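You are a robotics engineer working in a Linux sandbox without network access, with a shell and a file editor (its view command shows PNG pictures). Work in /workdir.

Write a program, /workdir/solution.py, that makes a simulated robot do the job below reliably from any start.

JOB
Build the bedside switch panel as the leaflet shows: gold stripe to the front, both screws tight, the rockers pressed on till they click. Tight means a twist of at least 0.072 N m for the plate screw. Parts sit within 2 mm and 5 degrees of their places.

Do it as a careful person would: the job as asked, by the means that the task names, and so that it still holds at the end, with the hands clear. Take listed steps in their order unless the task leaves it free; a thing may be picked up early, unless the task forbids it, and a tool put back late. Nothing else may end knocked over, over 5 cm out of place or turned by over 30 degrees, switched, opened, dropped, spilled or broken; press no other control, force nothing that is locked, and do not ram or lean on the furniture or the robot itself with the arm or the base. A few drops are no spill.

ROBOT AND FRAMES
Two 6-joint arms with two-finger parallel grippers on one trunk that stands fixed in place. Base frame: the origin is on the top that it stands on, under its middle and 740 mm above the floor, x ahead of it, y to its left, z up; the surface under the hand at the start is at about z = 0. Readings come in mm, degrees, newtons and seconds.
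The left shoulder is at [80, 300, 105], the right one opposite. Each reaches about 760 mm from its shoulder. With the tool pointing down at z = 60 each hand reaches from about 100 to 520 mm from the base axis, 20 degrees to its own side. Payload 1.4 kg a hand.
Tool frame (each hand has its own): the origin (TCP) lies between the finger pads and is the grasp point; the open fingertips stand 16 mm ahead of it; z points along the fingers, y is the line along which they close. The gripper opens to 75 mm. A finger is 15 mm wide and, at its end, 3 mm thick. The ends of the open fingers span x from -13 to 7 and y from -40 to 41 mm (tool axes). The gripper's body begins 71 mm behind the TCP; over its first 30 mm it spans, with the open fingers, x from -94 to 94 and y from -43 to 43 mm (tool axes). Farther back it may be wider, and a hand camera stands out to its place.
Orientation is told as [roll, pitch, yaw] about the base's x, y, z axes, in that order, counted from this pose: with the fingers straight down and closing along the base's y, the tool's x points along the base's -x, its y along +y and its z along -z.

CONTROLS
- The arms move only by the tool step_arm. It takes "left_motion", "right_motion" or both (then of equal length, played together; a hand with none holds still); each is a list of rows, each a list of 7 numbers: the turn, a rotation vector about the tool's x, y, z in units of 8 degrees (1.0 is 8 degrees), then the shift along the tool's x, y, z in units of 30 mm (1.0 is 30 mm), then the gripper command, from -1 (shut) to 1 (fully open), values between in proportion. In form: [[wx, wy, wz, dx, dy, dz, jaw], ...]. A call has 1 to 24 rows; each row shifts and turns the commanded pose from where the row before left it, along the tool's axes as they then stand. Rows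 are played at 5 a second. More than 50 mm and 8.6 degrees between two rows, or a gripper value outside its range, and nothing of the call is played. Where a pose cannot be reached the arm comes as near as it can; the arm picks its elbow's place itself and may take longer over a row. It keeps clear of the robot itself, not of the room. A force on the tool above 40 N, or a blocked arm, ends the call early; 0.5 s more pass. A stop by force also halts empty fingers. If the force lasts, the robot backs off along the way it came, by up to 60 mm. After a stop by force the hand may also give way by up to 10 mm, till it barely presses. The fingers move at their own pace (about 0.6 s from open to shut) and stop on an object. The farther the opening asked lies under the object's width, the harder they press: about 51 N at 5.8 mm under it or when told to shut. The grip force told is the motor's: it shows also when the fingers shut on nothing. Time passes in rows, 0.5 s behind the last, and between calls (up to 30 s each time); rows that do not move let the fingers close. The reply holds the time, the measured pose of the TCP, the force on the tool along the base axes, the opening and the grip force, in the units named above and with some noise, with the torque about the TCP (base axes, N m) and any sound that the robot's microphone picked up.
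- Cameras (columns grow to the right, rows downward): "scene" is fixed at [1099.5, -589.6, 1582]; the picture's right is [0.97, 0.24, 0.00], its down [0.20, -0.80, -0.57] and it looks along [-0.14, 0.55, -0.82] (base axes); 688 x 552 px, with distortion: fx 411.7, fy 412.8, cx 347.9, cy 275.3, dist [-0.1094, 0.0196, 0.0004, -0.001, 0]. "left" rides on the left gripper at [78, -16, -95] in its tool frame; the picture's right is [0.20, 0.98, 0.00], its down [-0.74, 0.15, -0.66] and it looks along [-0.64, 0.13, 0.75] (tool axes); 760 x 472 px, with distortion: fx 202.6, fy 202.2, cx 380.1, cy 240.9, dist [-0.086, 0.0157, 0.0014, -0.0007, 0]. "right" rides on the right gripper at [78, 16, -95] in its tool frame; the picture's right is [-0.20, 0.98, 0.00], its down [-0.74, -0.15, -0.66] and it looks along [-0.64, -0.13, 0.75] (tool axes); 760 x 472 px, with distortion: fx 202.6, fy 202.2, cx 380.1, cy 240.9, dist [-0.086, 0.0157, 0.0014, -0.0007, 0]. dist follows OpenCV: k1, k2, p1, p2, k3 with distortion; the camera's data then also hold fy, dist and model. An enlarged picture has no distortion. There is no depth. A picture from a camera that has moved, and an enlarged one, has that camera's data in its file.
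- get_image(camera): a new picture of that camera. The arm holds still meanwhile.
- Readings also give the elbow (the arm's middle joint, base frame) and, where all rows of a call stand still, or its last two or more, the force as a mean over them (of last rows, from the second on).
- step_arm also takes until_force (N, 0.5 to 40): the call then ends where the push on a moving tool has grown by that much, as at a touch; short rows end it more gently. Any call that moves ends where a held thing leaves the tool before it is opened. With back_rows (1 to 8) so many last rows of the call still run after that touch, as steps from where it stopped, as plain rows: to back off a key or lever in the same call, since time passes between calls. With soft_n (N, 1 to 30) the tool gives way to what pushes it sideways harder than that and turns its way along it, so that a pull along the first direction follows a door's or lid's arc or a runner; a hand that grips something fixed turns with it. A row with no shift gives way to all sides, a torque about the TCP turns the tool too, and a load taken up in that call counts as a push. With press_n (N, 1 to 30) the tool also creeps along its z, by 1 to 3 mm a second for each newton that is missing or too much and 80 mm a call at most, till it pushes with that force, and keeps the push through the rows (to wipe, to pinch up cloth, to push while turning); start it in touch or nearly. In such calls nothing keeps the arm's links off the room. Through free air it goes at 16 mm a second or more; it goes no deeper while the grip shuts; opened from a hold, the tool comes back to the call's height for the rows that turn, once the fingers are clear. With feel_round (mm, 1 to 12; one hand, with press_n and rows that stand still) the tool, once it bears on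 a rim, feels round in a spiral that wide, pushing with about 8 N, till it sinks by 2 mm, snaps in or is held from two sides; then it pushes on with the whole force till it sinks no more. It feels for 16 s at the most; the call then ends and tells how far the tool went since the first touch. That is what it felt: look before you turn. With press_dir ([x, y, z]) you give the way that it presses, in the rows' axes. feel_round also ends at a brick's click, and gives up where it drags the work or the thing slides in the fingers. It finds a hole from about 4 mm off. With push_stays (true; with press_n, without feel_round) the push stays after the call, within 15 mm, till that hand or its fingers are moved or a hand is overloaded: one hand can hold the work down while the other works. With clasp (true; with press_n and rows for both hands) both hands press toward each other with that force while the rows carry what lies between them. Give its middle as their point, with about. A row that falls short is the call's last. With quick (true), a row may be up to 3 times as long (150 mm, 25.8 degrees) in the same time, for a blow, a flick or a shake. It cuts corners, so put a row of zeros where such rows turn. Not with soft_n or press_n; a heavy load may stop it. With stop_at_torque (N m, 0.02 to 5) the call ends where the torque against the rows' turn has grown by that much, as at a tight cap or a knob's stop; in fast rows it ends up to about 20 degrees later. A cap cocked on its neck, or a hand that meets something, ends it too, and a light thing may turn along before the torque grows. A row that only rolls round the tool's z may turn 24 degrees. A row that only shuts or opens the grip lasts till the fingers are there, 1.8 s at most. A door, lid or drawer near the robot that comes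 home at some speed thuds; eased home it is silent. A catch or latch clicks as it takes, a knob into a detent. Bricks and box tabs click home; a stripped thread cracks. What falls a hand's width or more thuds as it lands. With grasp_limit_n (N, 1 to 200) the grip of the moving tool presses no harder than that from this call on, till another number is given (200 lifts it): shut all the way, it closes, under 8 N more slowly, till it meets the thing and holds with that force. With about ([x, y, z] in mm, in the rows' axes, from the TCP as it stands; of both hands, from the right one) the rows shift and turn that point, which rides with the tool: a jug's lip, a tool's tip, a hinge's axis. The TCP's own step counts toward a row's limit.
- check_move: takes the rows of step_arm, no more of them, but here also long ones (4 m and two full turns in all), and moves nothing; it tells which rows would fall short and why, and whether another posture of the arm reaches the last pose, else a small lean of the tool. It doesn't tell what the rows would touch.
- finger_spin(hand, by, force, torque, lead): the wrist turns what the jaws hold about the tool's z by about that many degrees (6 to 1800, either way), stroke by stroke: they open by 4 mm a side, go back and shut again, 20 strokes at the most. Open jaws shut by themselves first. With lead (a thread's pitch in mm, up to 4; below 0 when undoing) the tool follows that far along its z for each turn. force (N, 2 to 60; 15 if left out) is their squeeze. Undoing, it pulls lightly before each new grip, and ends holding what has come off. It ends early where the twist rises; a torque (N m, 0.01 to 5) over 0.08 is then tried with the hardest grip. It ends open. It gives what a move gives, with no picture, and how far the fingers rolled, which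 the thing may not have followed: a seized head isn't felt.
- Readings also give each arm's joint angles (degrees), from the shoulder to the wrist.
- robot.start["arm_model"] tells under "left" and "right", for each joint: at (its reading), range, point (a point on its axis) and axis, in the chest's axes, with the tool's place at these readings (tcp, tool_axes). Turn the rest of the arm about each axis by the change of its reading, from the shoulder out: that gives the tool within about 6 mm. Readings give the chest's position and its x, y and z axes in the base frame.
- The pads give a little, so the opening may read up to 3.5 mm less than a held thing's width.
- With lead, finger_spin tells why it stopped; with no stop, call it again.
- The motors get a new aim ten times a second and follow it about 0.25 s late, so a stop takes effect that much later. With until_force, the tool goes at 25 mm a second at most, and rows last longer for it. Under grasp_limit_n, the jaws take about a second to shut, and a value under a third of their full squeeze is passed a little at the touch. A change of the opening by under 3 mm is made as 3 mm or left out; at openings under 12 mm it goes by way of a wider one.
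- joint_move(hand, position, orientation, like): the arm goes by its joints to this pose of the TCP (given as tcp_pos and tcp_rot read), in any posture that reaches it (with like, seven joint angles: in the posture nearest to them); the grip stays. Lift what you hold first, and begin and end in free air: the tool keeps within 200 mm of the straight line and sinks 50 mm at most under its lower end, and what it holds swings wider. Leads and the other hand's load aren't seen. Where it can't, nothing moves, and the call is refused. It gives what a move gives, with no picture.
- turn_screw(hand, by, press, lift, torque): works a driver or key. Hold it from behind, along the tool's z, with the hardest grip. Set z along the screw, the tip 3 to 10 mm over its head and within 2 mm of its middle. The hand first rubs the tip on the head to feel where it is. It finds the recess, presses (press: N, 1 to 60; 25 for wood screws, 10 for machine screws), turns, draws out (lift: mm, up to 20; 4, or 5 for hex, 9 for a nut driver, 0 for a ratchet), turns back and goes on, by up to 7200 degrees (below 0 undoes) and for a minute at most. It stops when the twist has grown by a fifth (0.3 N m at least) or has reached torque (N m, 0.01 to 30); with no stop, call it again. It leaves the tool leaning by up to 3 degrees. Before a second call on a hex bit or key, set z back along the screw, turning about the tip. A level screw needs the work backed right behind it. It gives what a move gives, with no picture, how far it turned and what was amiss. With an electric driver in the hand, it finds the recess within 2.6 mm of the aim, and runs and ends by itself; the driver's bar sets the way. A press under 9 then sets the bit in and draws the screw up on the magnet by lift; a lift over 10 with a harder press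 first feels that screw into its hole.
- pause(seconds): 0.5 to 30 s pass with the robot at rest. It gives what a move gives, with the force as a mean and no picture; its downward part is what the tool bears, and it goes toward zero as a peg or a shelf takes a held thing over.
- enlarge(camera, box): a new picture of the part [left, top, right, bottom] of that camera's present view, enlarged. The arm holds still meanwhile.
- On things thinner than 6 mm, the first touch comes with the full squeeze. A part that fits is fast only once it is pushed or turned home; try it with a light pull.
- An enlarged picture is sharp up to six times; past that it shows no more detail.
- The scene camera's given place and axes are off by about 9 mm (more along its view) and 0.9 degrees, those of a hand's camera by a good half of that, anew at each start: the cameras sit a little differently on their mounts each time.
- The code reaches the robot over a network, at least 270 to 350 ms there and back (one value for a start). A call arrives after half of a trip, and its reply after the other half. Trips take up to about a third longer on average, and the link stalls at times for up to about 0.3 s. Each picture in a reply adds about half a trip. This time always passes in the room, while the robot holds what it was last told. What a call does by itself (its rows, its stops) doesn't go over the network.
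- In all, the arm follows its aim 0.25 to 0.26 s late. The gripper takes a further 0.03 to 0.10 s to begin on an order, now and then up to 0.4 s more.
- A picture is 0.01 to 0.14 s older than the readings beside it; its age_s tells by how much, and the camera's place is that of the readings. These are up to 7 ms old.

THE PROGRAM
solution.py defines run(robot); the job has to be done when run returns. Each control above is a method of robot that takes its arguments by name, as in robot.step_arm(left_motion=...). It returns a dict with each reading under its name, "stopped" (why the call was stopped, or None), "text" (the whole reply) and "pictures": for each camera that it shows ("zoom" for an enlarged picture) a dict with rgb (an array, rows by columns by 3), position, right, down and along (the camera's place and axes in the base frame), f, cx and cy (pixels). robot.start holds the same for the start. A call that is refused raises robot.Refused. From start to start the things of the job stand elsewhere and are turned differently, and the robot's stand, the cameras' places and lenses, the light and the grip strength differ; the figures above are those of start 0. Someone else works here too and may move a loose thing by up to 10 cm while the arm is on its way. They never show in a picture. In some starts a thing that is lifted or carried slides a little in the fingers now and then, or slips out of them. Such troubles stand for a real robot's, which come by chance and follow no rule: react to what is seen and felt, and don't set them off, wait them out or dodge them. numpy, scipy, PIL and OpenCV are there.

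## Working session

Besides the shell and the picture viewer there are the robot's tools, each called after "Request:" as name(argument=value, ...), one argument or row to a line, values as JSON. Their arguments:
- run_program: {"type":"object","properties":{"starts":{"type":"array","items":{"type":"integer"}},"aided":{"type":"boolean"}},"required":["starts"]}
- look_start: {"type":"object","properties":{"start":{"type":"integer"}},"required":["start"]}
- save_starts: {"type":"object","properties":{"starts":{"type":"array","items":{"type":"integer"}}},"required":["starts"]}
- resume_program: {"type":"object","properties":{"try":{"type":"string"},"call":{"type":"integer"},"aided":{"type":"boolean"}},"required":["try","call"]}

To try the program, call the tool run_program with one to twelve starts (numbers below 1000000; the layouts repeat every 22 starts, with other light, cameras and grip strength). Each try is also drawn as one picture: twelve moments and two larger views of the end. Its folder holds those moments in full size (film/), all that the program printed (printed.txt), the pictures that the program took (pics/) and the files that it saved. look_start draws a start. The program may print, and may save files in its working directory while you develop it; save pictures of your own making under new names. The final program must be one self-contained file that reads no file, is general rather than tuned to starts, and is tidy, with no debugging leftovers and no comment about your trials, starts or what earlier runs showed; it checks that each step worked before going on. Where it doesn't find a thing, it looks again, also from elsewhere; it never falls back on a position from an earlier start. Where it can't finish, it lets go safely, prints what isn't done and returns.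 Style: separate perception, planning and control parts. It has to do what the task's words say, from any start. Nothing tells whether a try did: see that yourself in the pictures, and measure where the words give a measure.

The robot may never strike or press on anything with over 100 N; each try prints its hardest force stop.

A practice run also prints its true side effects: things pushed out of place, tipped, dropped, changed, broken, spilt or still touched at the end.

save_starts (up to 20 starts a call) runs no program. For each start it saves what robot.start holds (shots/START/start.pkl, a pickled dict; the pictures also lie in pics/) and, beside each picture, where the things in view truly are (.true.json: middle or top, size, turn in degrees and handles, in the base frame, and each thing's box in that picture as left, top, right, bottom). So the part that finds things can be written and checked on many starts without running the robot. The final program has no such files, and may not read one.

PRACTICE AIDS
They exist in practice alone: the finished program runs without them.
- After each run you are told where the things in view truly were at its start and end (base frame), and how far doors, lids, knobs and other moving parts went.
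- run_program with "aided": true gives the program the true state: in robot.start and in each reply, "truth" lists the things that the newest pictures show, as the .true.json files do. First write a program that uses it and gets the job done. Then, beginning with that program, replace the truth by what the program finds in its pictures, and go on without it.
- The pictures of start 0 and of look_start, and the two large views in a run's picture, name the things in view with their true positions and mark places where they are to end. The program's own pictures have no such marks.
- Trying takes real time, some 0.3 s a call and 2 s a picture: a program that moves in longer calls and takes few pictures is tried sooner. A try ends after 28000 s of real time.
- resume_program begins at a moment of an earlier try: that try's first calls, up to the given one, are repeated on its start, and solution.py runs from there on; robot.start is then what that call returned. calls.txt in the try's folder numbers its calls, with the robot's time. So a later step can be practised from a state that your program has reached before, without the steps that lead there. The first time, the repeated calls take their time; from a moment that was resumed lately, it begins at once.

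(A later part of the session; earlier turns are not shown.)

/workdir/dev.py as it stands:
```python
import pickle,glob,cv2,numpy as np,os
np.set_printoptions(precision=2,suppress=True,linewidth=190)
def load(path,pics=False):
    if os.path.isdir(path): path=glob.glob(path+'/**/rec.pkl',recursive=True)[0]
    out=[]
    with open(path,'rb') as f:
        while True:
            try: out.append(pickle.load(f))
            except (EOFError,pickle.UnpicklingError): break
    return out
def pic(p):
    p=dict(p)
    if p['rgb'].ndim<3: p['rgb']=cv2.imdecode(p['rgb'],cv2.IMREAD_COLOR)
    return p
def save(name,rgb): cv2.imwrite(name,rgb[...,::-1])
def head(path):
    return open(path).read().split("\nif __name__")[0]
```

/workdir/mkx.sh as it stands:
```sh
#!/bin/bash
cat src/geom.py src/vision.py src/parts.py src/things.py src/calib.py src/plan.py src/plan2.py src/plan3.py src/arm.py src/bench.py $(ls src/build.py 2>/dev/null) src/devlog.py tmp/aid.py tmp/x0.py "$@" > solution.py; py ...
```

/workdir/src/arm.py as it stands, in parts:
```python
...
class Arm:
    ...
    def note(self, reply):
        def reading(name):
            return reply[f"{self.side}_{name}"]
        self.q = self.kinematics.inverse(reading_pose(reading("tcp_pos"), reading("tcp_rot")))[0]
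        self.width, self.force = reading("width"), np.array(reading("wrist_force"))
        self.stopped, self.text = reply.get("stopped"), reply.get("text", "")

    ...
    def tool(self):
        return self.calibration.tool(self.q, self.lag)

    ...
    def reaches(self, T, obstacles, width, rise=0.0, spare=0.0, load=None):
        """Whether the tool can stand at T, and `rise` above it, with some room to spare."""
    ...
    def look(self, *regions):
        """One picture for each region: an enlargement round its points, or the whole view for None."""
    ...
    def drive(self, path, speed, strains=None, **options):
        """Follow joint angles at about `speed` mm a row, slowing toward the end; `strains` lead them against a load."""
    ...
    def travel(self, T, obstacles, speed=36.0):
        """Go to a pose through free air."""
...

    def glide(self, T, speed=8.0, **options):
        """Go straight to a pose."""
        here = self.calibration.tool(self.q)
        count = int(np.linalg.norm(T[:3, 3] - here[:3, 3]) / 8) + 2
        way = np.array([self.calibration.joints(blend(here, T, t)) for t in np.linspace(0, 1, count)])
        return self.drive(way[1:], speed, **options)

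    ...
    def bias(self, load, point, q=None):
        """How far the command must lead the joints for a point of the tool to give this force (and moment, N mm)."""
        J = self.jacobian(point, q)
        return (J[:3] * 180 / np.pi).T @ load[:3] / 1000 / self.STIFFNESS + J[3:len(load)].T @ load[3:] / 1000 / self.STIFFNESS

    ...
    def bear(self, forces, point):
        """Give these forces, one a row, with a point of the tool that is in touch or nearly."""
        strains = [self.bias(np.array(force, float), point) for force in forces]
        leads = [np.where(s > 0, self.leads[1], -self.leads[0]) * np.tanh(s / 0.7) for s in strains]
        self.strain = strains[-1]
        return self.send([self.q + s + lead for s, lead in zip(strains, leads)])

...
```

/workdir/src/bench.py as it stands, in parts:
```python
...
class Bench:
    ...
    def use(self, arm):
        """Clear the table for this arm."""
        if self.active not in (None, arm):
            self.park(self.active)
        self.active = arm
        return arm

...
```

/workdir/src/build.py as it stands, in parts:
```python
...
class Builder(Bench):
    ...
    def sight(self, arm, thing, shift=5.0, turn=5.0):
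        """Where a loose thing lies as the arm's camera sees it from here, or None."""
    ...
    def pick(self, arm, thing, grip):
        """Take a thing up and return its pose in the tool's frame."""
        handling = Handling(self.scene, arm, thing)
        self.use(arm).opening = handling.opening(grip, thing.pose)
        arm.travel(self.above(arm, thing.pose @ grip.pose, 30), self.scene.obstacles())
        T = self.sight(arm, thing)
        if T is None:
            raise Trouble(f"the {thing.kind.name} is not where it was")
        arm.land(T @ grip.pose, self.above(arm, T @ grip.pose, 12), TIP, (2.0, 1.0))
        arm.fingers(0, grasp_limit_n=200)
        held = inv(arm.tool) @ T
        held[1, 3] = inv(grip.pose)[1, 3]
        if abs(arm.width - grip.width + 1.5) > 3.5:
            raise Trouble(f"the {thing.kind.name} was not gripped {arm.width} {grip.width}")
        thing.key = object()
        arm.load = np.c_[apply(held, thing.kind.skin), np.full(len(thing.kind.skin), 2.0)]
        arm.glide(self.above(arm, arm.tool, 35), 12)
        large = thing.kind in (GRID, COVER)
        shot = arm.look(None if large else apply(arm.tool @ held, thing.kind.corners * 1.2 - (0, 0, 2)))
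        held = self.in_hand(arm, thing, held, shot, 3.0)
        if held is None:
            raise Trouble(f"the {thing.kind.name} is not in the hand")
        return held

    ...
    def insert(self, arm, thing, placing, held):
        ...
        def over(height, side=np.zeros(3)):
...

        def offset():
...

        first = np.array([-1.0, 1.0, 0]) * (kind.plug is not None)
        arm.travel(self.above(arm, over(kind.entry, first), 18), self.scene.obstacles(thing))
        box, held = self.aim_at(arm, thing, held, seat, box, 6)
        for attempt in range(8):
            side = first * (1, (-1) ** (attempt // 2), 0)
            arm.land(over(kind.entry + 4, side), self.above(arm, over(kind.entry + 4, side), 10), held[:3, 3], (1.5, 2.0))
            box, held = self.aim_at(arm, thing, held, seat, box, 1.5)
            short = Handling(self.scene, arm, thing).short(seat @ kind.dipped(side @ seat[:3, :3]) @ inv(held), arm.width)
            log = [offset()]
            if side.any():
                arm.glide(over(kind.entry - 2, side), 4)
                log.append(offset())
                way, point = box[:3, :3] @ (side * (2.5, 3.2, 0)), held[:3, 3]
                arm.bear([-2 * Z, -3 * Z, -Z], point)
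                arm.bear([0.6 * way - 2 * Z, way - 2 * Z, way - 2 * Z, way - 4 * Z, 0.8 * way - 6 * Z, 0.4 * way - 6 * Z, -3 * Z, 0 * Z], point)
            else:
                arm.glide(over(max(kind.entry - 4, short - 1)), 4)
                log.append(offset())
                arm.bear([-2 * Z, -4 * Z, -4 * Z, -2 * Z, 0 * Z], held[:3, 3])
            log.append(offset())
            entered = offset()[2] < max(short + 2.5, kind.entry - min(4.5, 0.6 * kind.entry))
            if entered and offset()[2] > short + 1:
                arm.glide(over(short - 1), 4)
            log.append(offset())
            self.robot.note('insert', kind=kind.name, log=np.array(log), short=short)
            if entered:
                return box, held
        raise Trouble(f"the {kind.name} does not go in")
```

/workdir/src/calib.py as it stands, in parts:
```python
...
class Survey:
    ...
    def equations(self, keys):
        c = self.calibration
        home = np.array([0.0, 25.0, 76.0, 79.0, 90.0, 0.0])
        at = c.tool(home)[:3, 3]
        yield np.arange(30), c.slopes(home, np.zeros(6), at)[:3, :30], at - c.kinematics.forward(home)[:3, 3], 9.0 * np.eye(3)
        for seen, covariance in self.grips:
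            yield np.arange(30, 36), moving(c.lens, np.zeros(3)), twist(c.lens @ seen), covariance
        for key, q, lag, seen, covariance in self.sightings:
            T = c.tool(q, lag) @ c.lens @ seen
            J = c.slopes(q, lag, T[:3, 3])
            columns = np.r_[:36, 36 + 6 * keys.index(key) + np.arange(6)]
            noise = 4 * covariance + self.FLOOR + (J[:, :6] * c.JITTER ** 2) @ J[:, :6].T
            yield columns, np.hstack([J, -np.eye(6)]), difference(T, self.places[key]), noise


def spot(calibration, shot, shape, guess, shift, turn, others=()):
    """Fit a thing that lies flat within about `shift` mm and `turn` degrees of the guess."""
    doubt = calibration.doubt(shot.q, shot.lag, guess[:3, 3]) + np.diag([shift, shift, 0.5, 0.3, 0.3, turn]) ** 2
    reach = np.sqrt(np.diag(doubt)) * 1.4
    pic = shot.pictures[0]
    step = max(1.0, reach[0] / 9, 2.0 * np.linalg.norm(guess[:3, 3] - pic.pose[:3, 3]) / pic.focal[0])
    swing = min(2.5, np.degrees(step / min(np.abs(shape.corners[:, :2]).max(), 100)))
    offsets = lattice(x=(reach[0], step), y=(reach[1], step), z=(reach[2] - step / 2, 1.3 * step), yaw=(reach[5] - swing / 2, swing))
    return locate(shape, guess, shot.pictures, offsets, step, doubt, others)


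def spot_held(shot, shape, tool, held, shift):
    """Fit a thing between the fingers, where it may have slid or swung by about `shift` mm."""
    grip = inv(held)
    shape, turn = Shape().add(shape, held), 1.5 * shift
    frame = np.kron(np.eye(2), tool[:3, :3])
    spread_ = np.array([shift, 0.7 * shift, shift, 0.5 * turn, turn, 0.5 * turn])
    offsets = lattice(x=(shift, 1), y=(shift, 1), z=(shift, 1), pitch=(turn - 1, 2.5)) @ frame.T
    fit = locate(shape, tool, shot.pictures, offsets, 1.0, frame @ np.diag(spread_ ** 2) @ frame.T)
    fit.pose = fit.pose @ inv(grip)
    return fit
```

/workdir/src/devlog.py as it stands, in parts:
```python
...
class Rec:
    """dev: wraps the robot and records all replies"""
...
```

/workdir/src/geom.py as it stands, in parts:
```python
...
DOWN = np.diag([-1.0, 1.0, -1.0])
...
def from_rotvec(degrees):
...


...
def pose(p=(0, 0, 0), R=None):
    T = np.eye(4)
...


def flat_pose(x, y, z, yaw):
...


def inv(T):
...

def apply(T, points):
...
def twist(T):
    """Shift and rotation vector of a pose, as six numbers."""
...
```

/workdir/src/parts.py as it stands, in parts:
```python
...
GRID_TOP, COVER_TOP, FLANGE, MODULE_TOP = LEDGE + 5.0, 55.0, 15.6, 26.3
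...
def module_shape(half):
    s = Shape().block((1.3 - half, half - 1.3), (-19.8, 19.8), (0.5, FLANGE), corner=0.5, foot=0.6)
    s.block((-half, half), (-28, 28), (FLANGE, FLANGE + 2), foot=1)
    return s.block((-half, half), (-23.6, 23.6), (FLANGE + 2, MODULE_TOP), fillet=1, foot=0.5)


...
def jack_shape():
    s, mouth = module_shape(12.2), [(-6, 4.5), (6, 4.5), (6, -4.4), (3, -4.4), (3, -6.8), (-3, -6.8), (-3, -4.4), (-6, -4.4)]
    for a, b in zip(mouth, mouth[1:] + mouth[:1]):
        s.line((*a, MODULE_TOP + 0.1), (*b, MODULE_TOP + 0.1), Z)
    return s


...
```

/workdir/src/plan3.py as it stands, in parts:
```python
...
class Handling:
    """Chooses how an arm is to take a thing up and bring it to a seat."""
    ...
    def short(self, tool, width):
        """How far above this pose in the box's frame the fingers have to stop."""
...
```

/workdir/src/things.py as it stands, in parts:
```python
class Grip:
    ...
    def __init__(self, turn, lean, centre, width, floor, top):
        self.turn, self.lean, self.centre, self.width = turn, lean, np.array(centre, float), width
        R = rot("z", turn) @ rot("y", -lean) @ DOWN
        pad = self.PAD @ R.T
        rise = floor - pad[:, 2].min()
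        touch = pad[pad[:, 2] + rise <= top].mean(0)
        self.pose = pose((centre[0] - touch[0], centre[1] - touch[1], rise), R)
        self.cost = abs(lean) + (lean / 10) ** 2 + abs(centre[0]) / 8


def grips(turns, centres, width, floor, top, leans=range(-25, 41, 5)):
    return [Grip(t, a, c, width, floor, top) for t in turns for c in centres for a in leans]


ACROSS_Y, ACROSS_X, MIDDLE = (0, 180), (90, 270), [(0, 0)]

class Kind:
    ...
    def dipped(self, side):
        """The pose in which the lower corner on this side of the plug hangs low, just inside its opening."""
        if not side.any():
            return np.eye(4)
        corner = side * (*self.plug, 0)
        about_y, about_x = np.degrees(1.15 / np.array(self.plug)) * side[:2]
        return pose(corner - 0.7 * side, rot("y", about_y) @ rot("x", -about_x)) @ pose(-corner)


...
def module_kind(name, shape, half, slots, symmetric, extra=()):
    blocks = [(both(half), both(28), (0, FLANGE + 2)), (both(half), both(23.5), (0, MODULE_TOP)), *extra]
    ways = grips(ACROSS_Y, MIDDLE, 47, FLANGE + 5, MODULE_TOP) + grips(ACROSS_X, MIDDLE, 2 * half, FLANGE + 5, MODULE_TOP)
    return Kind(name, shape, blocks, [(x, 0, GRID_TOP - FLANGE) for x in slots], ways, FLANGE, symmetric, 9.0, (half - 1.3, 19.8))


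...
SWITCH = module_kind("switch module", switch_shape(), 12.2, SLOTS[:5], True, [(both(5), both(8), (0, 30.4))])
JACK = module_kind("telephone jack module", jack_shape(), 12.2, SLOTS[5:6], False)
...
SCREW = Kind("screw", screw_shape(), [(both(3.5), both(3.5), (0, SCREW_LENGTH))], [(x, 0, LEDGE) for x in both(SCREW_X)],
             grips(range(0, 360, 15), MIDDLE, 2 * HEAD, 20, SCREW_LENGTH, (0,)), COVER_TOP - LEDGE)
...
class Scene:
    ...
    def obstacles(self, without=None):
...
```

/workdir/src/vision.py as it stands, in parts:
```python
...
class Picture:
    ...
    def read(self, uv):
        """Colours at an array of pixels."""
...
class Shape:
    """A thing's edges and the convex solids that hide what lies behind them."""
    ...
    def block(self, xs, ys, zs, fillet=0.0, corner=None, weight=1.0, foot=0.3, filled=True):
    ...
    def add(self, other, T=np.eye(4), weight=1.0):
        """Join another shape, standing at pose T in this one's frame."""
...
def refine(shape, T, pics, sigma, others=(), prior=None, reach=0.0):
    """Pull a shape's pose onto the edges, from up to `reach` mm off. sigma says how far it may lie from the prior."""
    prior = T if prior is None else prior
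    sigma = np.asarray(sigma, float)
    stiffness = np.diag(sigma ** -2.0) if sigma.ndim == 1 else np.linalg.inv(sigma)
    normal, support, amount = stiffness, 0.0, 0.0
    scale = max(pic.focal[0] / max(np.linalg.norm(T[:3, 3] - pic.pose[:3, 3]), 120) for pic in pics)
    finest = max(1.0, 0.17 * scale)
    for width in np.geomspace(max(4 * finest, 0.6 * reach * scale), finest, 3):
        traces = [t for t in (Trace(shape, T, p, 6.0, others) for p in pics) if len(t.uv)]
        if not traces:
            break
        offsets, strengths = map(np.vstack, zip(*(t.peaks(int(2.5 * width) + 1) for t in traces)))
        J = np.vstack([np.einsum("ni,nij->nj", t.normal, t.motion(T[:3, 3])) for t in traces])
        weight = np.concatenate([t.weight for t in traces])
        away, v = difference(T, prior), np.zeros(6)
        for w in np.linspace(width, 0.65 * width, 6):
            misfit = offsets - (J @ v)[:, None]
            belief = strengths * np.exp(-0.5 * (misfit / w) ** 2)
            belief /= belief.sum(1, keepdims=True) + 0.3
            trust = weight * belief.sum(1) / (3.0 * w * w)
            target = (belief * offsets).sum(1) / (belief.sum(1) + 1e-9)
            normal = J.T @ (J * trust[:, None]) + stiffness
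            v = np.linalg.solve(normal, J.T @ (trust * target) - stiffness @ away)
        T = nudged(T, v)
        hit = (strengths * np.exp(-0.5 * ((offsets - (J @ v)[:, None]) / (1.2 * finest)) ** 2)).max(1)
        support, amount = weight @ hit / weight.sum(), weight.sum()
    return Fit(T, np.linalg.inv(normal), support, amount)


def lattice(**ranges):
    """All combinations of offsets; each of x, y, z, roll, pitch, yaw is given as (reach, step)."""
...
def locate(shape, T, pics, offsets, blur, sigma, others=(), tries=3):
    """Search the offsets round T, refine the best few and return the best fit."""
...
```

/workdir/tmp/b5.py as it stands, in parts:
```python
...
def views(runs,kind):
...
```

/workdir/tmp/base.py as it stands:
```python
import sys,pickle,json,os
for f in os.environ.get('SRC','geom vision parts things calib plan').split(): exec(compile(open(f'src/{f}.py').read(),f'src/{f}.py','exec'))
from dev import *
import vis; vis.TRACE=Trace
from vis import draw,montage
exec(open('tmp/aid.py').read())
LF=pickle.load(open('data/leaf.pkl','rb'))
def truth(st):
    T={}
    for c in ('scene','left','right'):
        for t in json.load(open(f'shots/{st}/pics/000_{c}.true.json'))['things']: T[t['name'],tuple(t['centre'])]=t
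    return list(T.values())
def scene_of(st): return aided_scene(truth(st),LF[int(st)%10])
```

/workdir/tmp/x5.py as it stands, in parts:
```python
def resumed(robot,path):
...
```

View /workdir/tmp/m1.png

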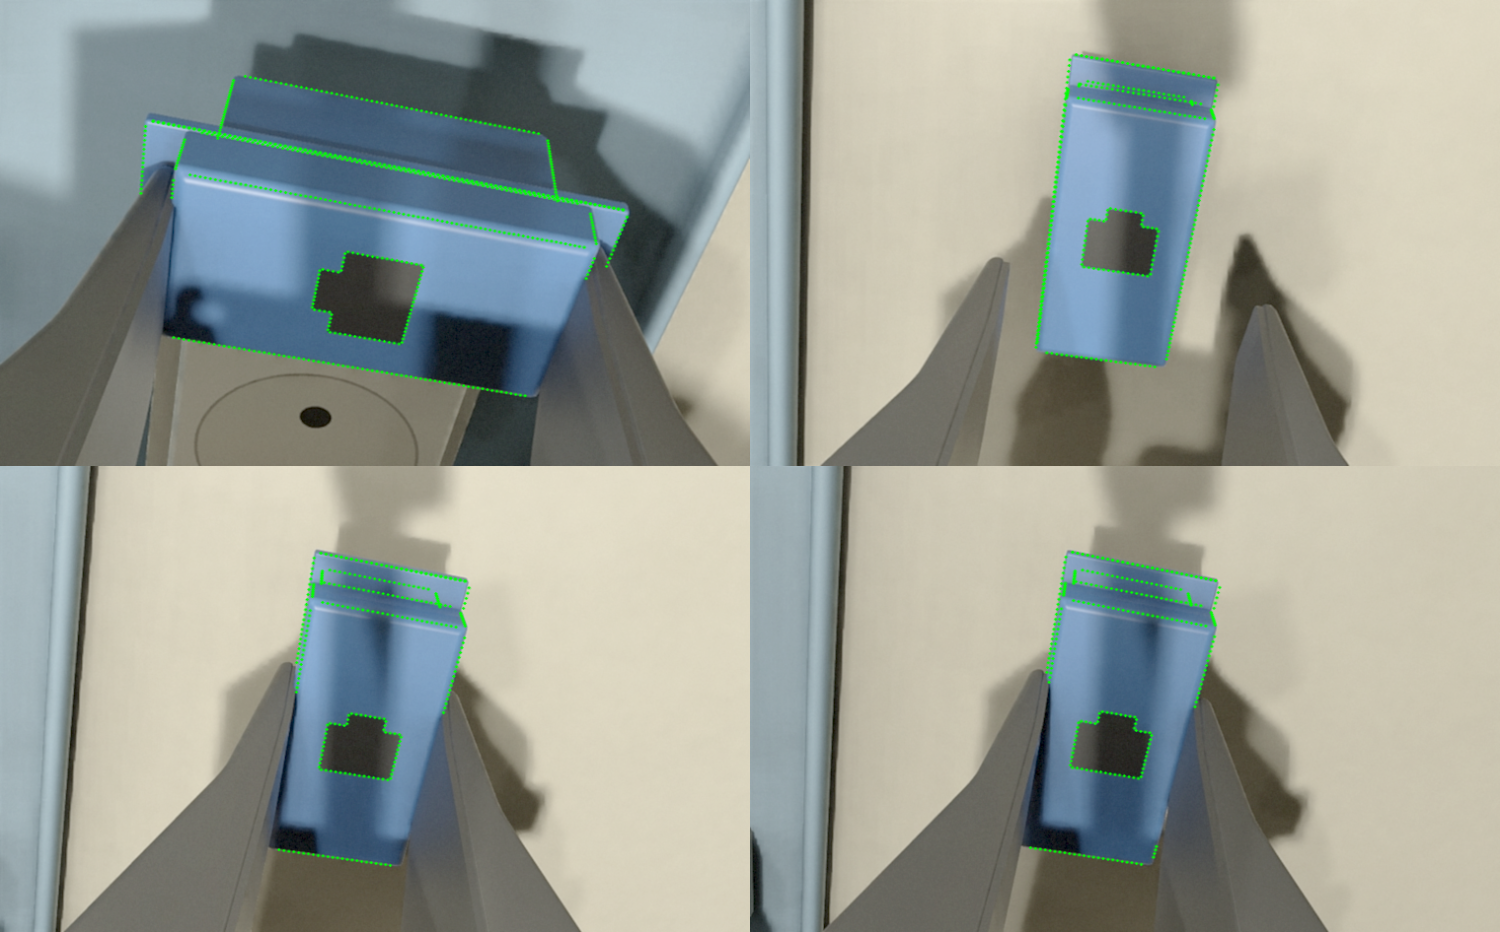

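```bash
cd /workdir && python3 - <<'E'
s=open('src/parts.py').read()
s=s.replace("s = Shape().block((1.3 - half, half - 1.3), (-19.8, 19.8), (0.5, FLANGE), corner=0.5, foot=0.6)","s = Shape().block((1.15 - half, half - 1.15), (-20.3, 20.3), (0, FLANGE), corner=0.5, foot=0.6)")
s=s.replace("[(-6, 4.5), (6, 4.5), (6, -4.4), (3, -4.4), (3, -6.8), (-3, -6.8), (-3, -4.4), (-6, -4.4)]","[(-6, 4.85), (6, 4.85), (6, -4.05), (3, -4.05), (3, -6.4), (-3, -6.4), (-3, -4.05), (-6, -4.05)]")
open('src/parts.py','w').write(s)
s=open('src/things.py').read()
s=s.replace("(half - 1.3, 19.8))","(half - 1.15, 20.3))")
open('src/things.py','w').write(s)
E
cat > tmp/b6.py <<'E'
from dev import head;exec(head('tmp/b5.py'))
for kind,K in (('telephone jack module',JACK),('switch module',SWITCH)):
    V=views(['runs/021_start0','runs/022_start0'],kind)
    for v in V:
        p=v['pics'][0];out=[]
        for sd in (5,.5):
            f=refine(K.shape,pose(v['T'][:3,3],v['T0'][:3,:3]),[p],[3,3,3,sd,sd,3],prior=v['T0'],reach=1)
            out+=[*twist(inv(v['T0'])@f.pose),f.support]
        print(p.n,p.name[0],' '.join(f'{x:5.1f}' if i%7<6 else f'{x:.2f} |' for i,x in enumerate(out)),np.sqrt(np.diag(f.covariance))[3:].round(2))
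E
./py tmp/b6.py 2>&1 | cut -c1-250
```

```text
211 s   0.1   0.0  -1.1  -0.0  -0.7  -0.4 0.56 |   0.1   0.0  -1.1  -0.0  -0.6  -0.4 0.56 | [0.14 0.13 0.08]
216 h  -1.8   0.6  -0.2   0.5   2.4   0.7 0.63 |  -1.3   0.5  -0.6   0.1   1.8   0.4 0.63 | [0.17 0.18 0.14]
223 s  -1.0  -5.6  -0.0  -1.0  -0.6   2.2 0.71 |  -1.3  -5.4  -0.2  -0.7   0.1   2.3 0.70 | [0.27 0.35 0.09]
228 h  -0.3   0.1   0.9  -1.2   0.9   1.0 0.68 |   0.1   0.3   0.9  -0.6   0.1   0.8 0.64 | [0.25 0.4  0.2 ]
272 s  -0.1   0.4  -1.7   0.3  -0.7  -0.3 0.58 |  -0.1   0.3  -1.7   0.2  -0.7  -0.3 0.57 | [0.14 0.13 0.09]
277 h   0.0   0.5  -1.0   0.4   2.3   0.4 0.63 |   0.3   0.5  -1.1   0.3   1.9   0.3 0.63 | [0.17 0.17 0.13]
283 s  -1.0  -1.5   0.0  -1.5  -0.4   0.8 0.73 |  -1.0  -1.3  -0.1  -1.0  -0.3   0.8 0.72 | [0.27 0.25 0.07]
290 h  -0.3   0.4  -0.3  -1.1   0.6   0.5 0.68 |  -0.1   0.6  -0.3  -0.6   0.1   0.4 0.64 | [0.25 0.37 0.17]
131 s  -0.6  -1.4  -0.9   1.1  -0.2  -0.4 0.56 |  -0.7  -1.7  -1.1   0.9  -0.1  -0.5 0.56 | [0.22 0.17 0.1 ]
136 h   0.1   0.4  -0.5   0.3  -0.0  -0.3 0.62 |   0.1   0.4  -0.5   0.3  -0.0  -0.3 0.62 | [0.2  0.13 0.12]
143 s  -2.6  -0.4  -1.0  -2.0   0.9   0.4 0.59 |  -2.3   0.3  -1.4  -0.8   0.1   0.2 0.58 | [0.29 0.29 0.1 ]
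148 h  -0.4  -0.3  -0.0  -0.8   0.7   0.6 0.63 |  -0.3  -0.2  -0.1  -0.5   0.3   0.5 0.63 | [0.22 0.32 0.18]
161 s  -0.2  -2.5  -1.3  -0.0  -0.2  -0.8 0.60 |  -0.2  -2.6  -1.3  -0.1  -0.1  -0.9 0.59 | [0.22 0.17 0.11]
166 h   0.1  -0.4   0.5  -0.1  -0.0   0.1 0.61 |   0.1  -0.4   0.5  -0.1  -0.1   0.1 0.60 | [0.18 0.11 0.13]
173 s  -2.2   0.5  -0.7  -2.0   0.0   0.4 0.61 |  -2.2   0.5  -0.3  -0.6   0.2   0.3 0.62 | [0.3  0.26 0.1 ]
178 h  -0.6  -0.7   0.4  -0.5   1.3   0.5 0.66 |  -0.1  -0.6   0.3  -0.4   0.3   0.1 0.64 | [0.25 0.37 0.23]
192 s  -2.2   1.8   0.8  -1.4  -0.4   0.0 0.62 |  -2.3   2.3   0.4  -0.4  -0.3  -0.0 0.61 | [0.32 0.26 0.1 ]
197 h  -0.9  -1.7  -1.1   0.0   1.5   0.9 0.58 |  -0.5  -1.7  -1.1   0.0   0.7   0.6 0.57 | [0.28 0.33 0.2 ]
131 s  -0.4  -1.7  -1.0   0.9  -0.2  -0.4 0.54 |  -0.5  -2.0  -1.2   0.7  -0.0  -0.4 0.54 | [0.22 0.18 0.11]
138 h   0.2   0.4   0.0   0.4  -0.3   0.1 0.58 |   0.2   0.3  -0.0   0.3  -0.2   0.1 0.58 | [0.22 0.13 0.14]
145 s  -2.4  -0.5  -0.7  -1.8   0.5   0.2 0.61 |  -2.3   0.0  -1.1  -0.7  -0.0   0.1 0.60 | [0.29 0.28 0.1 ]
150 h  -0.5  -0.2  -0.2  -0.8   1.1   0.3 0.63 |  -0.3  -0.0  -0.3  -0.6   0.6   0.2 0.60 | [0.24 0.34 0.18]
164 s  -0.3  -2.3  -0.9   0.1  -0.5  -0.7 0.59 |  -0.4  -2.6  -1.1  -0.0  -0.2  -0.8 0.59 | [0.23 0.17 0.11]
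171 h   0.1   0.3   0.1   0.0   0.1   0.2 0.58 |   0.1   0.4   0.1   0.0   0.1   0.2 0.59 | [0.18 0.11 0.13]
178 s  -2.3   0.2   0.0  -1.7   0.2   0.0 0.65 |  -2.3   0.7  -0.3  -0.8  -0.0  -0.0 0.61 | [0.3  0.27 0.1 ]
185 h  -0.6  -0.3  -0.5  -0.7   1.4   0.9 0.62 |  -0.4  -0.0  -0.8  -0.4   0.8   0.9 0.63 | [0.23 0.25 0.09]
208 s  -2.4   1.9   0.7  -1.6  -0.3   0.2 0.61 |  -2.4   2.3   0.3  -0.7  -0.2   0.1 0.60 | [0.31 0.26 0.1 ]
215 h  -0.9  -0.8  -1.3  -0.2   1.8   0.4 0.59 |  -0.5  -0.7  -1.4  -0.1   0.8   0.1 0.58 | [0.28 0.31 0.16]
```

```bash
cd /workdir
python3 - <<'E'
s=open('src/calib.py').read()
a=s.index('def spot_held(')
s=s[:a]+'''def spot_held(shot, shape, tool, held, shift):
    """Fit a thing between the fingers, where it may have slid by about `shift` mm or swung round the pads."""
    shape, frame = Shape().add(shape, held), np.kron(np.eye(2), tool[:3, :3])

    def fitted(swing, rock):
        offsets = lattice(x=(shift, 1), y=(shift, 1), z=(shift, 1), pitch=(swing - 1, 2.5)) @ frame.T
        doubt = np.array([shift, 0.7 * shift, shift, rock, swing, rock])
        return locate(shape, tool, shot.pictures, offsets, 1.0, frame @ np.diag(doubt ** 2) @ frame.T)

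    fit = fitted(max(1.5 * shift, 3.0), 1.5)
    if np.ptp(shape.corners, axis=0).max() < 100:
        firm = fitted(0.04, 0.04)
        if abs(twist(inv(tool) @ fit.pose)[4]) < 2.5 and firm.support > fit.support - 0.1 or firm.support > fit.support:
            fit = firm
    fit.pose = fit.pose @ held
    return fit
'''
s=s.replace("np.diag([shift, shift, 0.5, 0.3, 0.3, turn]) ** 2","np.diag([shift, shift, 0.5, 0.1, 0.1, turn]) ** 2")
s=s.replace("noise = 4 * covariance + self.FLOOR","noise = 2 * covariance + self.FLOOR")
open('src/calib.py','w').write(s)
s=open('src/vision.py').read()
s=s.replace("/ (3.0 * w * w)","/ (6.0 * w * w)")
open('src/vision.py','w').write(s)
s=open('src/things.py').read()
s=s.replace('''        about_y, about_x = np.degrees(1.15 / np.array(self.plug)) * side[:2]''','''        about_y, about_x = np.degrees((0.9, 1.1) / np.array(self.plug)) * side[:2]''')
open('src/things.py','w').write(s)
s=open('src/build.py').read()
s=s.replace('''        held = inv(arm.tool) @ T
        held[1, 3] = inv(grip.pose)[1, 3]
''','''        held = grip.squared(inv(arm.tool) @ T)
''')
a=s.index('            short = Handling(self.scene, arm, thing).short');b=s.index("            self.robot.note('insert'")
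s=s[:a]+'''            short, point = Handling(self.scene, arm, thing).short(seat @ inv(held), arm.width), held[:3, 3]
            log = [offset()]
            arm.glide(over(kind.entry - 2, side), 4)
            log.append(offset())
            if side.any():
                way = box[:3, :3] @ (side * (2.5, 3.2, 0))
                arm.bear([-2 * Z, -3 * Z, -Z], point)
                arm.bear([0.6 * way - 2 * Z, way - 2 * Z, way - 2 * Z, way - 4 * Z, 0.6 * way - 4 * Z, 0.2 * way - 3 * Z], point)
            log.append(offset())
            arm.glide(over(short - 1), 3, (-2 * Z, point))
            log.append(offset())
            if offset()[2] > short + 1.5:
                arm.bear([-4 * Z, -6 * Z, -6 * Z, -3 * Z], point)
            arm.bear([-Z, 0 * Z], point)
            log.append(offset())
            entered = offset()[2] < max(short + 2.5, kind.entry - min(4.5, 0.6 * kind.entry))
'''+s[b:]
open('src/build.py','w').write(s)
s=open('src/things.py').read()
s=s.replace('''        self.cost = abs(lean) + (lean / 10) ** 2 + abs(centre[0]) / 8
''','''        self.cost = abs(lean) + (lean / 10) ** 2 + abs(centre[0]) / 8

    def squared(self, held):
        """A thing's pose in the tool's frame once the closing pads have squared and centred it."""
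        at = (*self.centre, self.pose[2, 3] - 12)
        R = from_rotvec(np.degrees(np.cross(held[:3, :3] @ self.pose[:3, 1], Y))) @ held[:3, :3]
        return pose(apply(held, at) * (1, 0, 1) - R @ at, R)
''')
open('src/things.py','w').write(s)
s=open('src/arm.py').read()
s=s.replace('''    def glide(self, T, speed=8.0, **options):
        """Go straight to a pose."""''','''    def glide(self, T, speed=8.0, push=None, **options):
        """Go straight to a pose; `push` is a force to give on the way and the point of the tool that gives it."""''')
s=s.replace("return self.drive(way[1:], speed, **options)","return self.drive(way[1:], speed, push and [self.bias(*push, q) for q in way[1:]], **options)")
open('src/arm.py','w').write(s)
E
./mkx.sh tmp/x5.py tmp/x6.py
```

```text
(no output)
```

Request:
resume_program(
  try="015_start0",
  call=129,
  aided=true,
)

```text
start 0: the program ran to its end; ended at 861 s after 259 calls; force stops 0; side effects: panel cover is still touched; picture: runs/023_start0/film.png
truly, at the start (base frame, mm): wall box middle [473.0, -3.0, 24.0], turned -49.0 degrees; grid frame middle [519.0, -310.0, 17.0], turned 91.0 degrees; switch module middle [563.0, 211.0, 19.0], turned 90.0 degrees; switch module middle [563.0, 263.0, 19.0], turned 90.0 degrees; cover plate middle [407.0, -312.0, 18.0], turned 91.0 degrees; switch module middle [478.0, 486.0, 15.0], turned -157.0 degrees; switch module middle [563.0, 367.0, 19.0], turned 90.0 degrees; switch module middle [563.0, 419.0, 19.0], turned 90.0 degrees; terminal block middle [584.0, -309.0, 14.0], turned 91.0 degrees; telephone jack module middle [400.0, 207.0, 17.0], turned 90.0 degrees; socket module middle [400.0, 270.0, 17.0], turned 90.0 degrees; switch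 rocker middle [487.0, 211.0, 10.0], turned 90.0 degrees; switch rocker middle [487.0, 419.0, 10.0], turned 90.0 degrees; switch rocker middle [487.0, 263.0, 10.0], turned 90.0 degrees; switch rocker middle [487.0, 315.0, 10.0], turned 90.0 degrees; switch rocker middle [487.0, 367.0, 10.0], turned 90.0 degrees
truly, at the end (base frame, mm): wall box middle [381.0, -3.0, 24.0], turned 91.0 degrees; switch module middle [381.0, -91.0, 44.0], turned 90.0 degrees; switch module middle [381.0, -65.0, 44.0], turned 90.0 degrees; cover plate middle [381.0, -5.0, 51.0], turned 90.0 degrees; switch module middle [381.0, 10.0, 44.0], turned 90.0 degrees; switch module middle [381.0, -40.0, 44.0], turned 90.0 degrees; switch module middle [381.0, -15.0, 44.0], turned 90.0 degrees; telephone jack module middle [381.0, 34.0, 42.0], turned 90.0 degrees; socket module middle [381.0, 71.0, 42.0], turned 90.0 degrees; switch rocker middle [487.0, 211.0, 10.0], turned 90.0 degrees; switch rocker middle [487.0, 419.0, 10.0], turned 90.0 degrees; switch rocker middle [487.0, 263.0, 10.0], turned 90.0 degrees; switch rocker middle [487.0, 315.0, 10.0], turned 90.0 degrees; switch rocker middle [487.0, 367.0, 10.0], turned 90.0 degrees; switch panel leaflet middle [204.0, 4.0, 133.0], turned 94.0 degrees; plate tray middle [479.0, -311.0, 7.0], turned 91.0 degrees
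switch module 2 done at 169
switch module 3 done at 203
switch module 4 done at 231
telephone jack module 0 done at 266
socket module 0 done at 297
M90 320
cover plate 0 done at 342
screw in 381
[-12.9   0.9  18.4]
spin {'by': 360, 'force': 15, 'lead': 0.8} 790.4 ['the left upper arm leant on something, up to 5 N', 'fingers rolled: 210.0', 'strokes: 2', 'stopped: the grip shut on nothing'] 2.9 [0.02, -0.04, -0.03]
[-1.8  7.8 19. ]
spin {'by': 360, 'force': 15, 'lead': 0.8} 857.1 ['fingers rolled: 130.0', 'strokes: 2', 'stopped: the grip shut on nothing'] 0.0 [-0.05, 0.01, -0.03]
[ 8.2 10.2 18. ]
spin {'by': 360, 'force': 15, 'lead': 0.8} 860.0 ['fingers rolled: 0.0', 'strokes: 0', 'stopped: the jaws are shut, and hold nothing'] 0.0 [0.0, 0.04, 0.01]
[ 8.2 10.2 18. ]
```

```bash
cd /workdir && ./py tmp/a1.py runs/023_start0 130 400 insert,choice,check | cut -c1-200;  ./py tmp/a1.py runs/023_start0 320 400 sight,held,seat | cut -c1-200; cat runs/023_start0/calls.txt | tail -12 | cut -c1-150
```

```text
166 insert 6.5 0.2 -0.9 23.9 > 0.7 -2.0 17.4 > -0.0 2.4 11.2 > 1.6 1.9 6.3 > 1.5 1.2 6.4
169 check switch mod | 0.6 1.1 -0.6 -0.1 0.0 -0.4 | sup 0.7 173
169 choice switch module 90.0 -5.0 [0. 0.] 6.0 (270, 25) [285. 330.  15.]
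200 insert 6.5 -1.1 -0.5 22.8 > -0.1 -1.5 17.5 > 0.1 2.2 15.5 > 1.5 1.1 5.9 > 1.9 0.8 6.0
203 check switch mod | 0.8 0.0 -0.6 -0.0 0.1 -0.8 | sup 0.71 173
203 choice switch module 90.0 -10.0 [0. 0.] 6.0 None False
228 insert 5.0 -1.9 0.1 19.7 > 0.4 -1.4 16.7 > 0.3 1.0 11.7 > 1.1 0.5 4.6 > 1.2 -0.5 4.9
231 check switch mod | 0.5 0.2 -0.4 -0.0 0.0 -0.9 | sup 0.65 203
231 choice telephone jack module 90.0 -10.0 [0. 0.] 6.0 (0, 0) [285. 330.   0.]
263 insert 7.5 -0.4 0.2 20.7 > 3.2 -0.5 20.8 > 1.5 2.8 17.0 > 1.7 0.9 6.9 > 2.2 0.9 7.4
266 check telephone  | 1.6 0.0 0.3 0.0 -0.0 -0.3 | sup 0.77 223
266 choice socket module 90.0 -25.0 [0. 0.] 6.0 (0, 0) [285. 330.   0.]
294 insert 8.0 -0.0 -0.1 21.6 > 0.5 -0.5 15.2 > 0.0 0.1 7.7 > 1.0 -0.1 7.6 > 1.1 0.1 7.8
297 check socket mod | 1.6 -0.4 0.3 -0.0 -0.0 -0.5 | sup 0.78 228
320 choice cover plate 0.0 10.0 [-40.   38.4] 5.5 None False
339 insert 5.5 -0.3 -0.2 12.1 > -0.3 0.5 4.9 > -0.3 0.5 4.9 > -0.2 0.8 4.7 > 0.6 1.6 4.9
342 check cover plat | 1.2 -0.2 -0.3 0.1 0.1 0.3 | sup 0.69 207
345 choice screw 0.0 0.0 [0. 0.] 0.0 None False
365 insert 0.0 0.2 2.6 19.0 > -0.3 1.3 18.0 > -0.3 1.3 18.0 > -0.3 1.5 17.7 > -0.2 1.3 18.1
374 insert 0.0 -0.1 0.4 19.0 > -0.3 -1.0 18.3 > -0.3 -1.0 18.3 > -4.5 -1.6 17.0 > -7.2 -1.8 16.8
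381 insert 0.0 0.1 0.1 19.0 > -0.4 -0.7 17.9 > -0.4 -0.7 17.9 > -11.4 -1.8 6.5 > -12.4 -1.0 -0.0
383 finger_spin the left upper arm leant on something, up to 5 N / fingers rolled: 210.0 / strokes: 2 / stopped: the grip shut on nothing
385 finger_spin fingers rolled: 130.0 / strokes: 2 / stopped: the grip shut on nothing
387 finger_spin fingers rolled: 0.0 / strokes: 0 / stopped: the jaws are shut, and hold nothing
322 sight cover plat | 0.1 -0.6 0.5 -0.1 -0.1 -0.2 | sup 0.79 208
329 held cover plat | 0.2 0.1 0.1 0.1 -0.7 -0.4 | sup 0.78 201
331 held cover plat | -0.1 -0.1 0.0 -0.1 0.1 0.0 | sup 0.77 198
331 seat cover plat | 0.3 -1.1 0.1 0.0 0.0 -0.4 | sup 0.73 112
336 held cover plat | 0.1 -0.0 -0.0 0.1 -0.1 0.0 | sup 0.79 198
336 seat cover plat | -0.4 -0.5 0.2 -0.0 -0.0 0.1 | sup 0.73 122
347 sight screw | -0.3 2.6 0.1 -0.1 -0.0 -0.1 | sup 0.42 113
354 held screw | 0.8 1.1 0.7 2.2 1.1 -0.0 | sup 0.7 114
356 held screw | 0.0 -0.1 -0.0 -0.0 0.0 -0.0 | sup 0.81 74
356 seat screw | -1.4 -0.4 -1.4 -0.1 0.1 -0.0 | sup 0.81 243
361 held screw | 0.1 -0.2 0.2 -0.0 0.0 -0.0 | sup 0.84 81
361 seat screw | 0.6 -0.6 0.1 0.0 -0.0 -0.1 | sup 0.78 276
370 held screw | 0.0 -0.2 0.2 -0.0 0.0 -0.0 | sup 0.84 81
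370 seat screw | -0.2 -0.3 -0.3 -0.0 -0.0 -0.0 | sup 0.77 287
377 held screw | 0.7 0.4 0.4 0.0 -0.0 -0.0 | sup 0.52 96
377 seat screw | 0.1 0.8 -0.3 -0.0 -0.0 0.1 | sup 0.79 292
383 finger_spin the left upper arm leant on something, up to 5 N / fingers rolled: 210.0 / strokes: 2 / stopped: the grip shut on nothing
385 finger_spin fingers rolled: 130.0 / strokes: 2 / stopped: the grip shut on nothing
387 finger_spin fingers rolled: 0.0 / strokes: 0 / stopped: the jaws are shut, and hold nothing
377 744.0 s enlarge
378 745.9 s step_arm
379 748.3 s step_arm
380 749.9 s step_arm
381 751.2 s step_arm
382 751.5 s enlarge
383 790.4 s finger_spin
384 790.8 s enlarge
385 857.1 s finger_spin
386 857.4 s enlarge
387 860.0 s finger_spin
388 860.3 s enlarge
```

View /workdir/runs/023_start0/film.png

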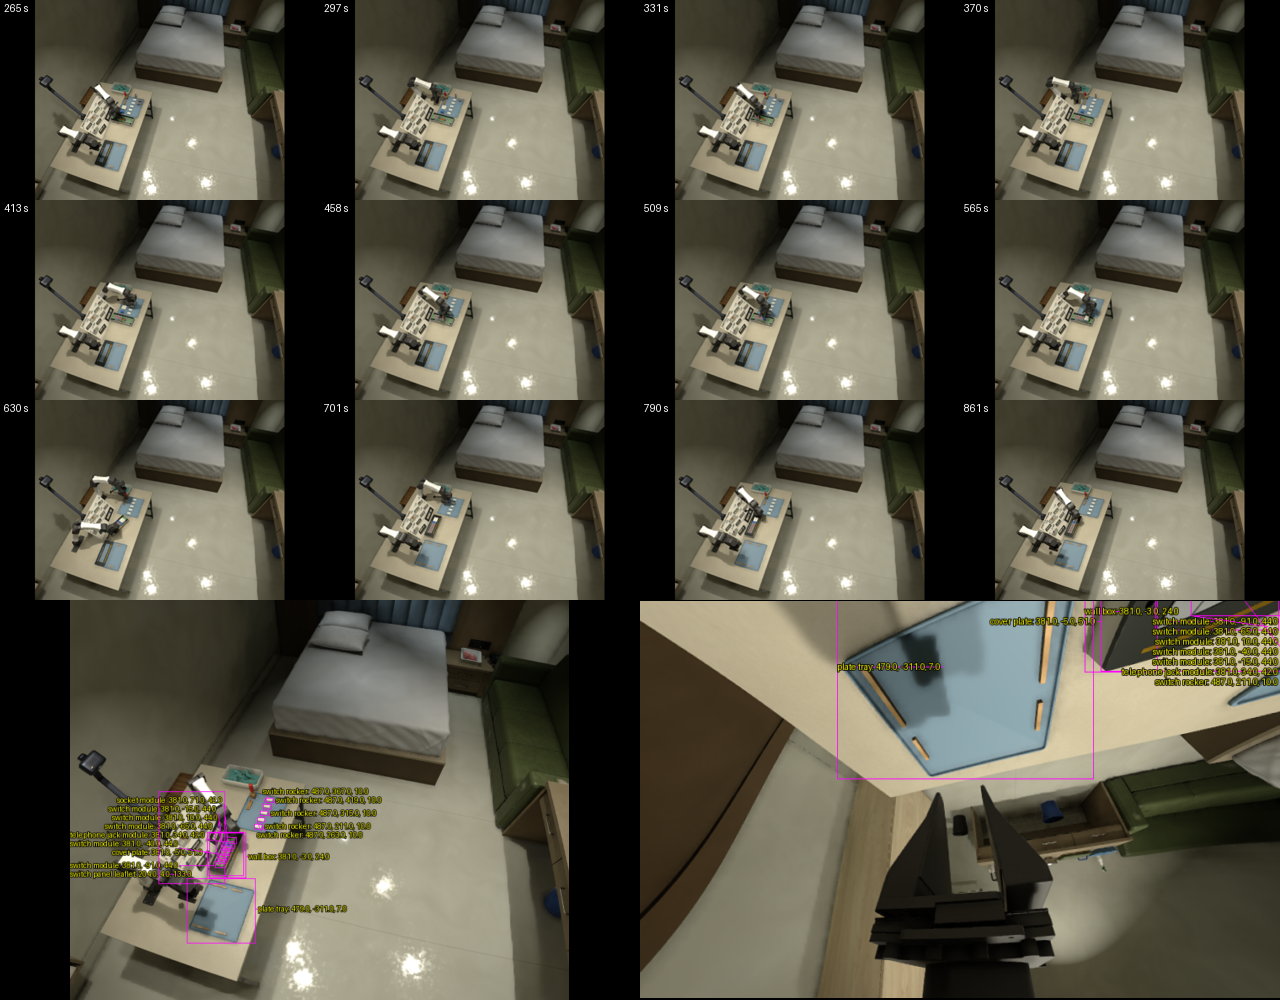

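```bash
cd /workdir && ./py tmp/a2.py runs/023_start0 3 500 347 354 361 370 377 382 384 386 342; ./py tmp/a1.py runs/023_start0 345 400 land | awk '{printf "%s:%s%s%s ", $1,$4,$5,$6}' | tr -d '[]}'
```

```text
349:0.2,0.9,2.1 351:0.0,1.1,0.1 358:-1.5,-0.8,0.7 360:1.0,0.1,-0.0 367:1.4,0.6,1.2 369:-0.2,0.2,0.1 376:-0.6,0.3,0.2 383:leftupperarm 385:rolled:130.0/ 387:rolled:0.0/ 
```

View /workdir/tmp/m1.png

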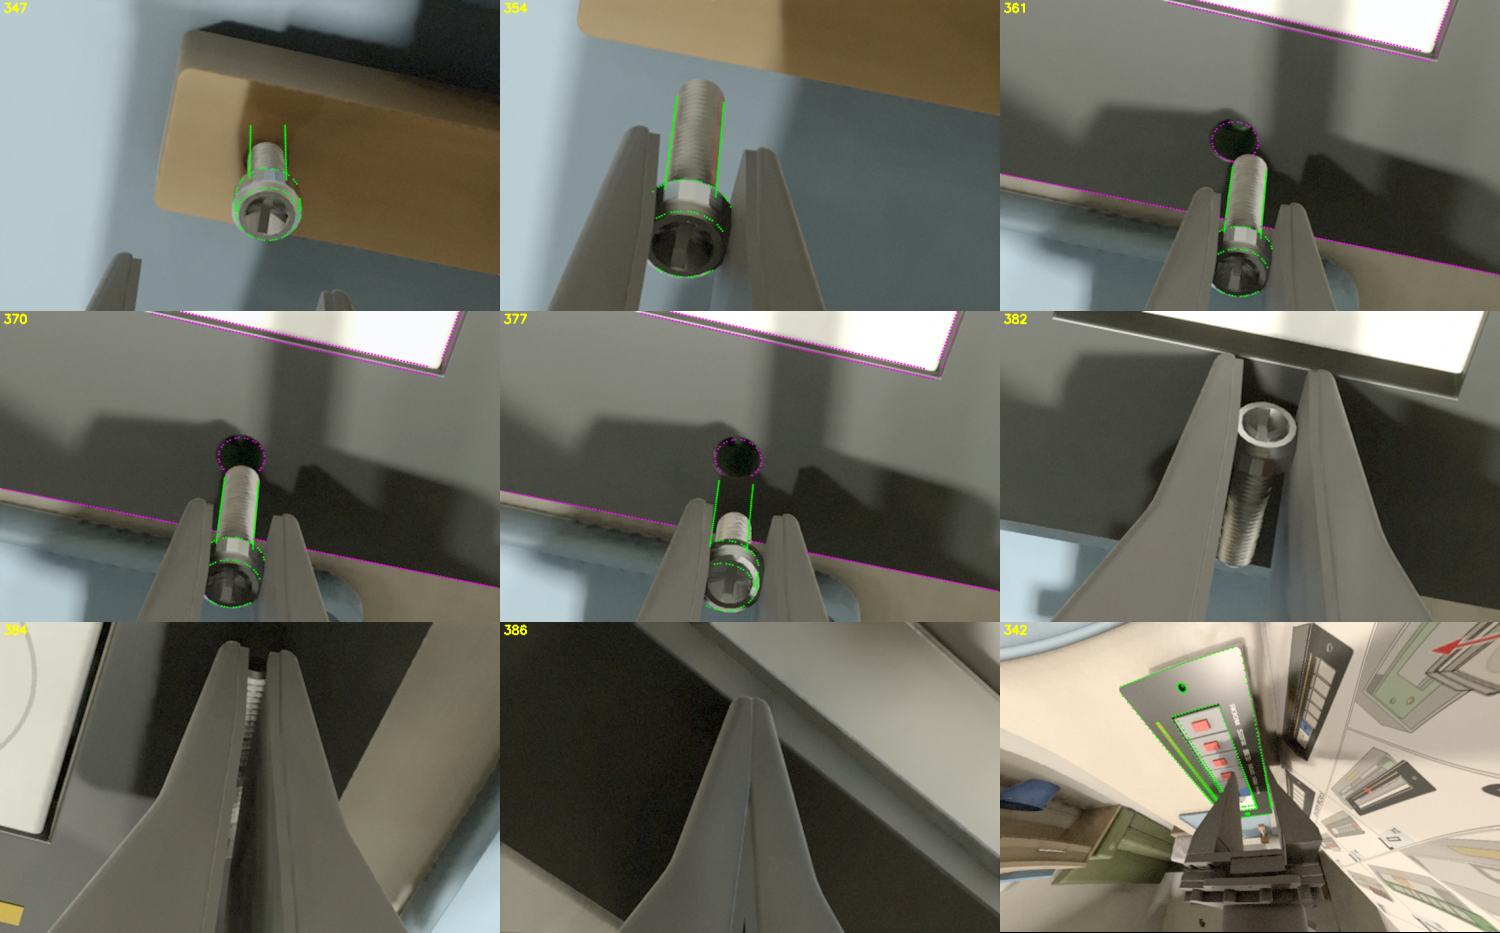

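```bash
cd /workdir
cat > tmp/x7.py <<'E'
def at342(robot):
    robot=Rec(robot);robot.n=342;b,=resumed(robot,'/workdir/runs/023_start0/ck_342.pkl');return robot,b
def run(robot):
    robot,b=at342(robot);sc=b.scene;arm=b.use(b.left)
    print(arm.tool[:3,3],b.right.tool[:3,3])
    thing=min([t for t in sc.things if t.kind is SCREW],key=lambda t:t.pose[1,3])
    arm.opening=40
    for turn in (0,60,110,-60,-110):
        T=flat_pose(*thing.pose[:2,3],65,turn)@pose(R=DOWN)
        if not arm.reaches(T,sc.obstacles(),40): print('no',turn);continue
        arm.travel(T,sc.obstacles())
        b.sight(arm,thing)
        shot=arm.look(None);robot.note('cam',camera=shot.camera,tool=arm.tool,width=arm.width)
E
./mkx.sh tmp/x5.py tmp/x7.py
```

```text
(no output)
```

Request:
resume_program(
  try="023_start0",
  call=342,
  aided=true,
)

```text
start 0: the program ran to its end; ended at 708 s after 10 calls; force stops 0; side effects: none; picture: runs/024_start0/film.png
truly, at the start (base frame, mm): wall box middle [473.0, -3.0, 24.0], turned -49.0 degrees; grid frame middle [519.0, -310.0, 17.0], turned 91.0 degrees; switch module middle [563.0, 211.0, 19.0], turned 90.0 degrees; switch module middle [563.0, 263.0, 19.0], turned 90.0 degrees; cover plate middle [407.0, -312.0, 18.0], turned 91.0 degrees; switch module middle [478.0, 486.0, 15.0], turned -157.0 degrees; switch module middle [563.0, 367.0, 19.0], turned 90.0 degrees; switch module middle [563.0, 419.0, 19.0], turned 90.0 degrees; terminal block middle [584.0, -309.0, 14.0], turned 91.0 degrees; telephone jack module middle [400.0, 207.0, 17.0], turned 90.0 degrees; socket module middle [400.0, 270.0, 17.0], turned 90.0 degrees; switch rocker middle [487.0, 211.0, 10.0], turned 90.0 degrees;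 switch rocker middle [487.0, 419.0, 10.0], turned 90.0 degrees; switch rocker middle [487.0, 263.0, 10.0], turned 90.0 degrees; switch rocker middle [487.0, 315.0, 10.0], turned 90.0 degrees; switch rocker middle [487.0, 367.0, 10.0], turned 90.0 degrees
truly, at the end (base frame, mm): wall box middle [435.0, 88.0, 24.0], turned 27.0 degrees; grid frame middle [422.0, 70.0, 47.0], turned 40.0 degrees; switch module middle [296.0, 26.0, 18.0], turned 15.0 degrees; switch module middle [375.0, 29.0, 51.0], turned 40.0 degrees; cover plate middle [400.0, -41.0, 49.0], turned 87.0 degrees; switch module middle [431.0, 78.0, 49.0], turned 40.0 degrees; switch module middle [395.0, 44.0, 59.0], turned 40.0 degrees; switch module middle [412.0, 62.0, 49.0], turned 40.0 degrees; terminal block middle [434.0, 88.0, 16.0], turned -153.0 degrees; telephone jack module middle [450.0, 94.0, 46.0], turned 40.0 degrees; socket module middle [395.0, 291.0, 17.0], turned 89.0 degrees; switch rocker middle [481.0, 232.0, 10.0], turned 91.0 degrees; switch rocker middle [477.0, 440.0, 10.0], turned 91.0 degrees; switch rocker middle [480.0, 284.0, 10.0], turned 91.0 degrees; switch rocker middle [479.0, 336.0, 10.0], turned 91.0 degrees; switch rocker middle [478.0, 387.0, 10.0], turned 91.0 degrees
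[403.59764074 321.57258199 210.12127954] [ 404.85147009 -320.00846317  205.60250116]
no 60
no 110
```

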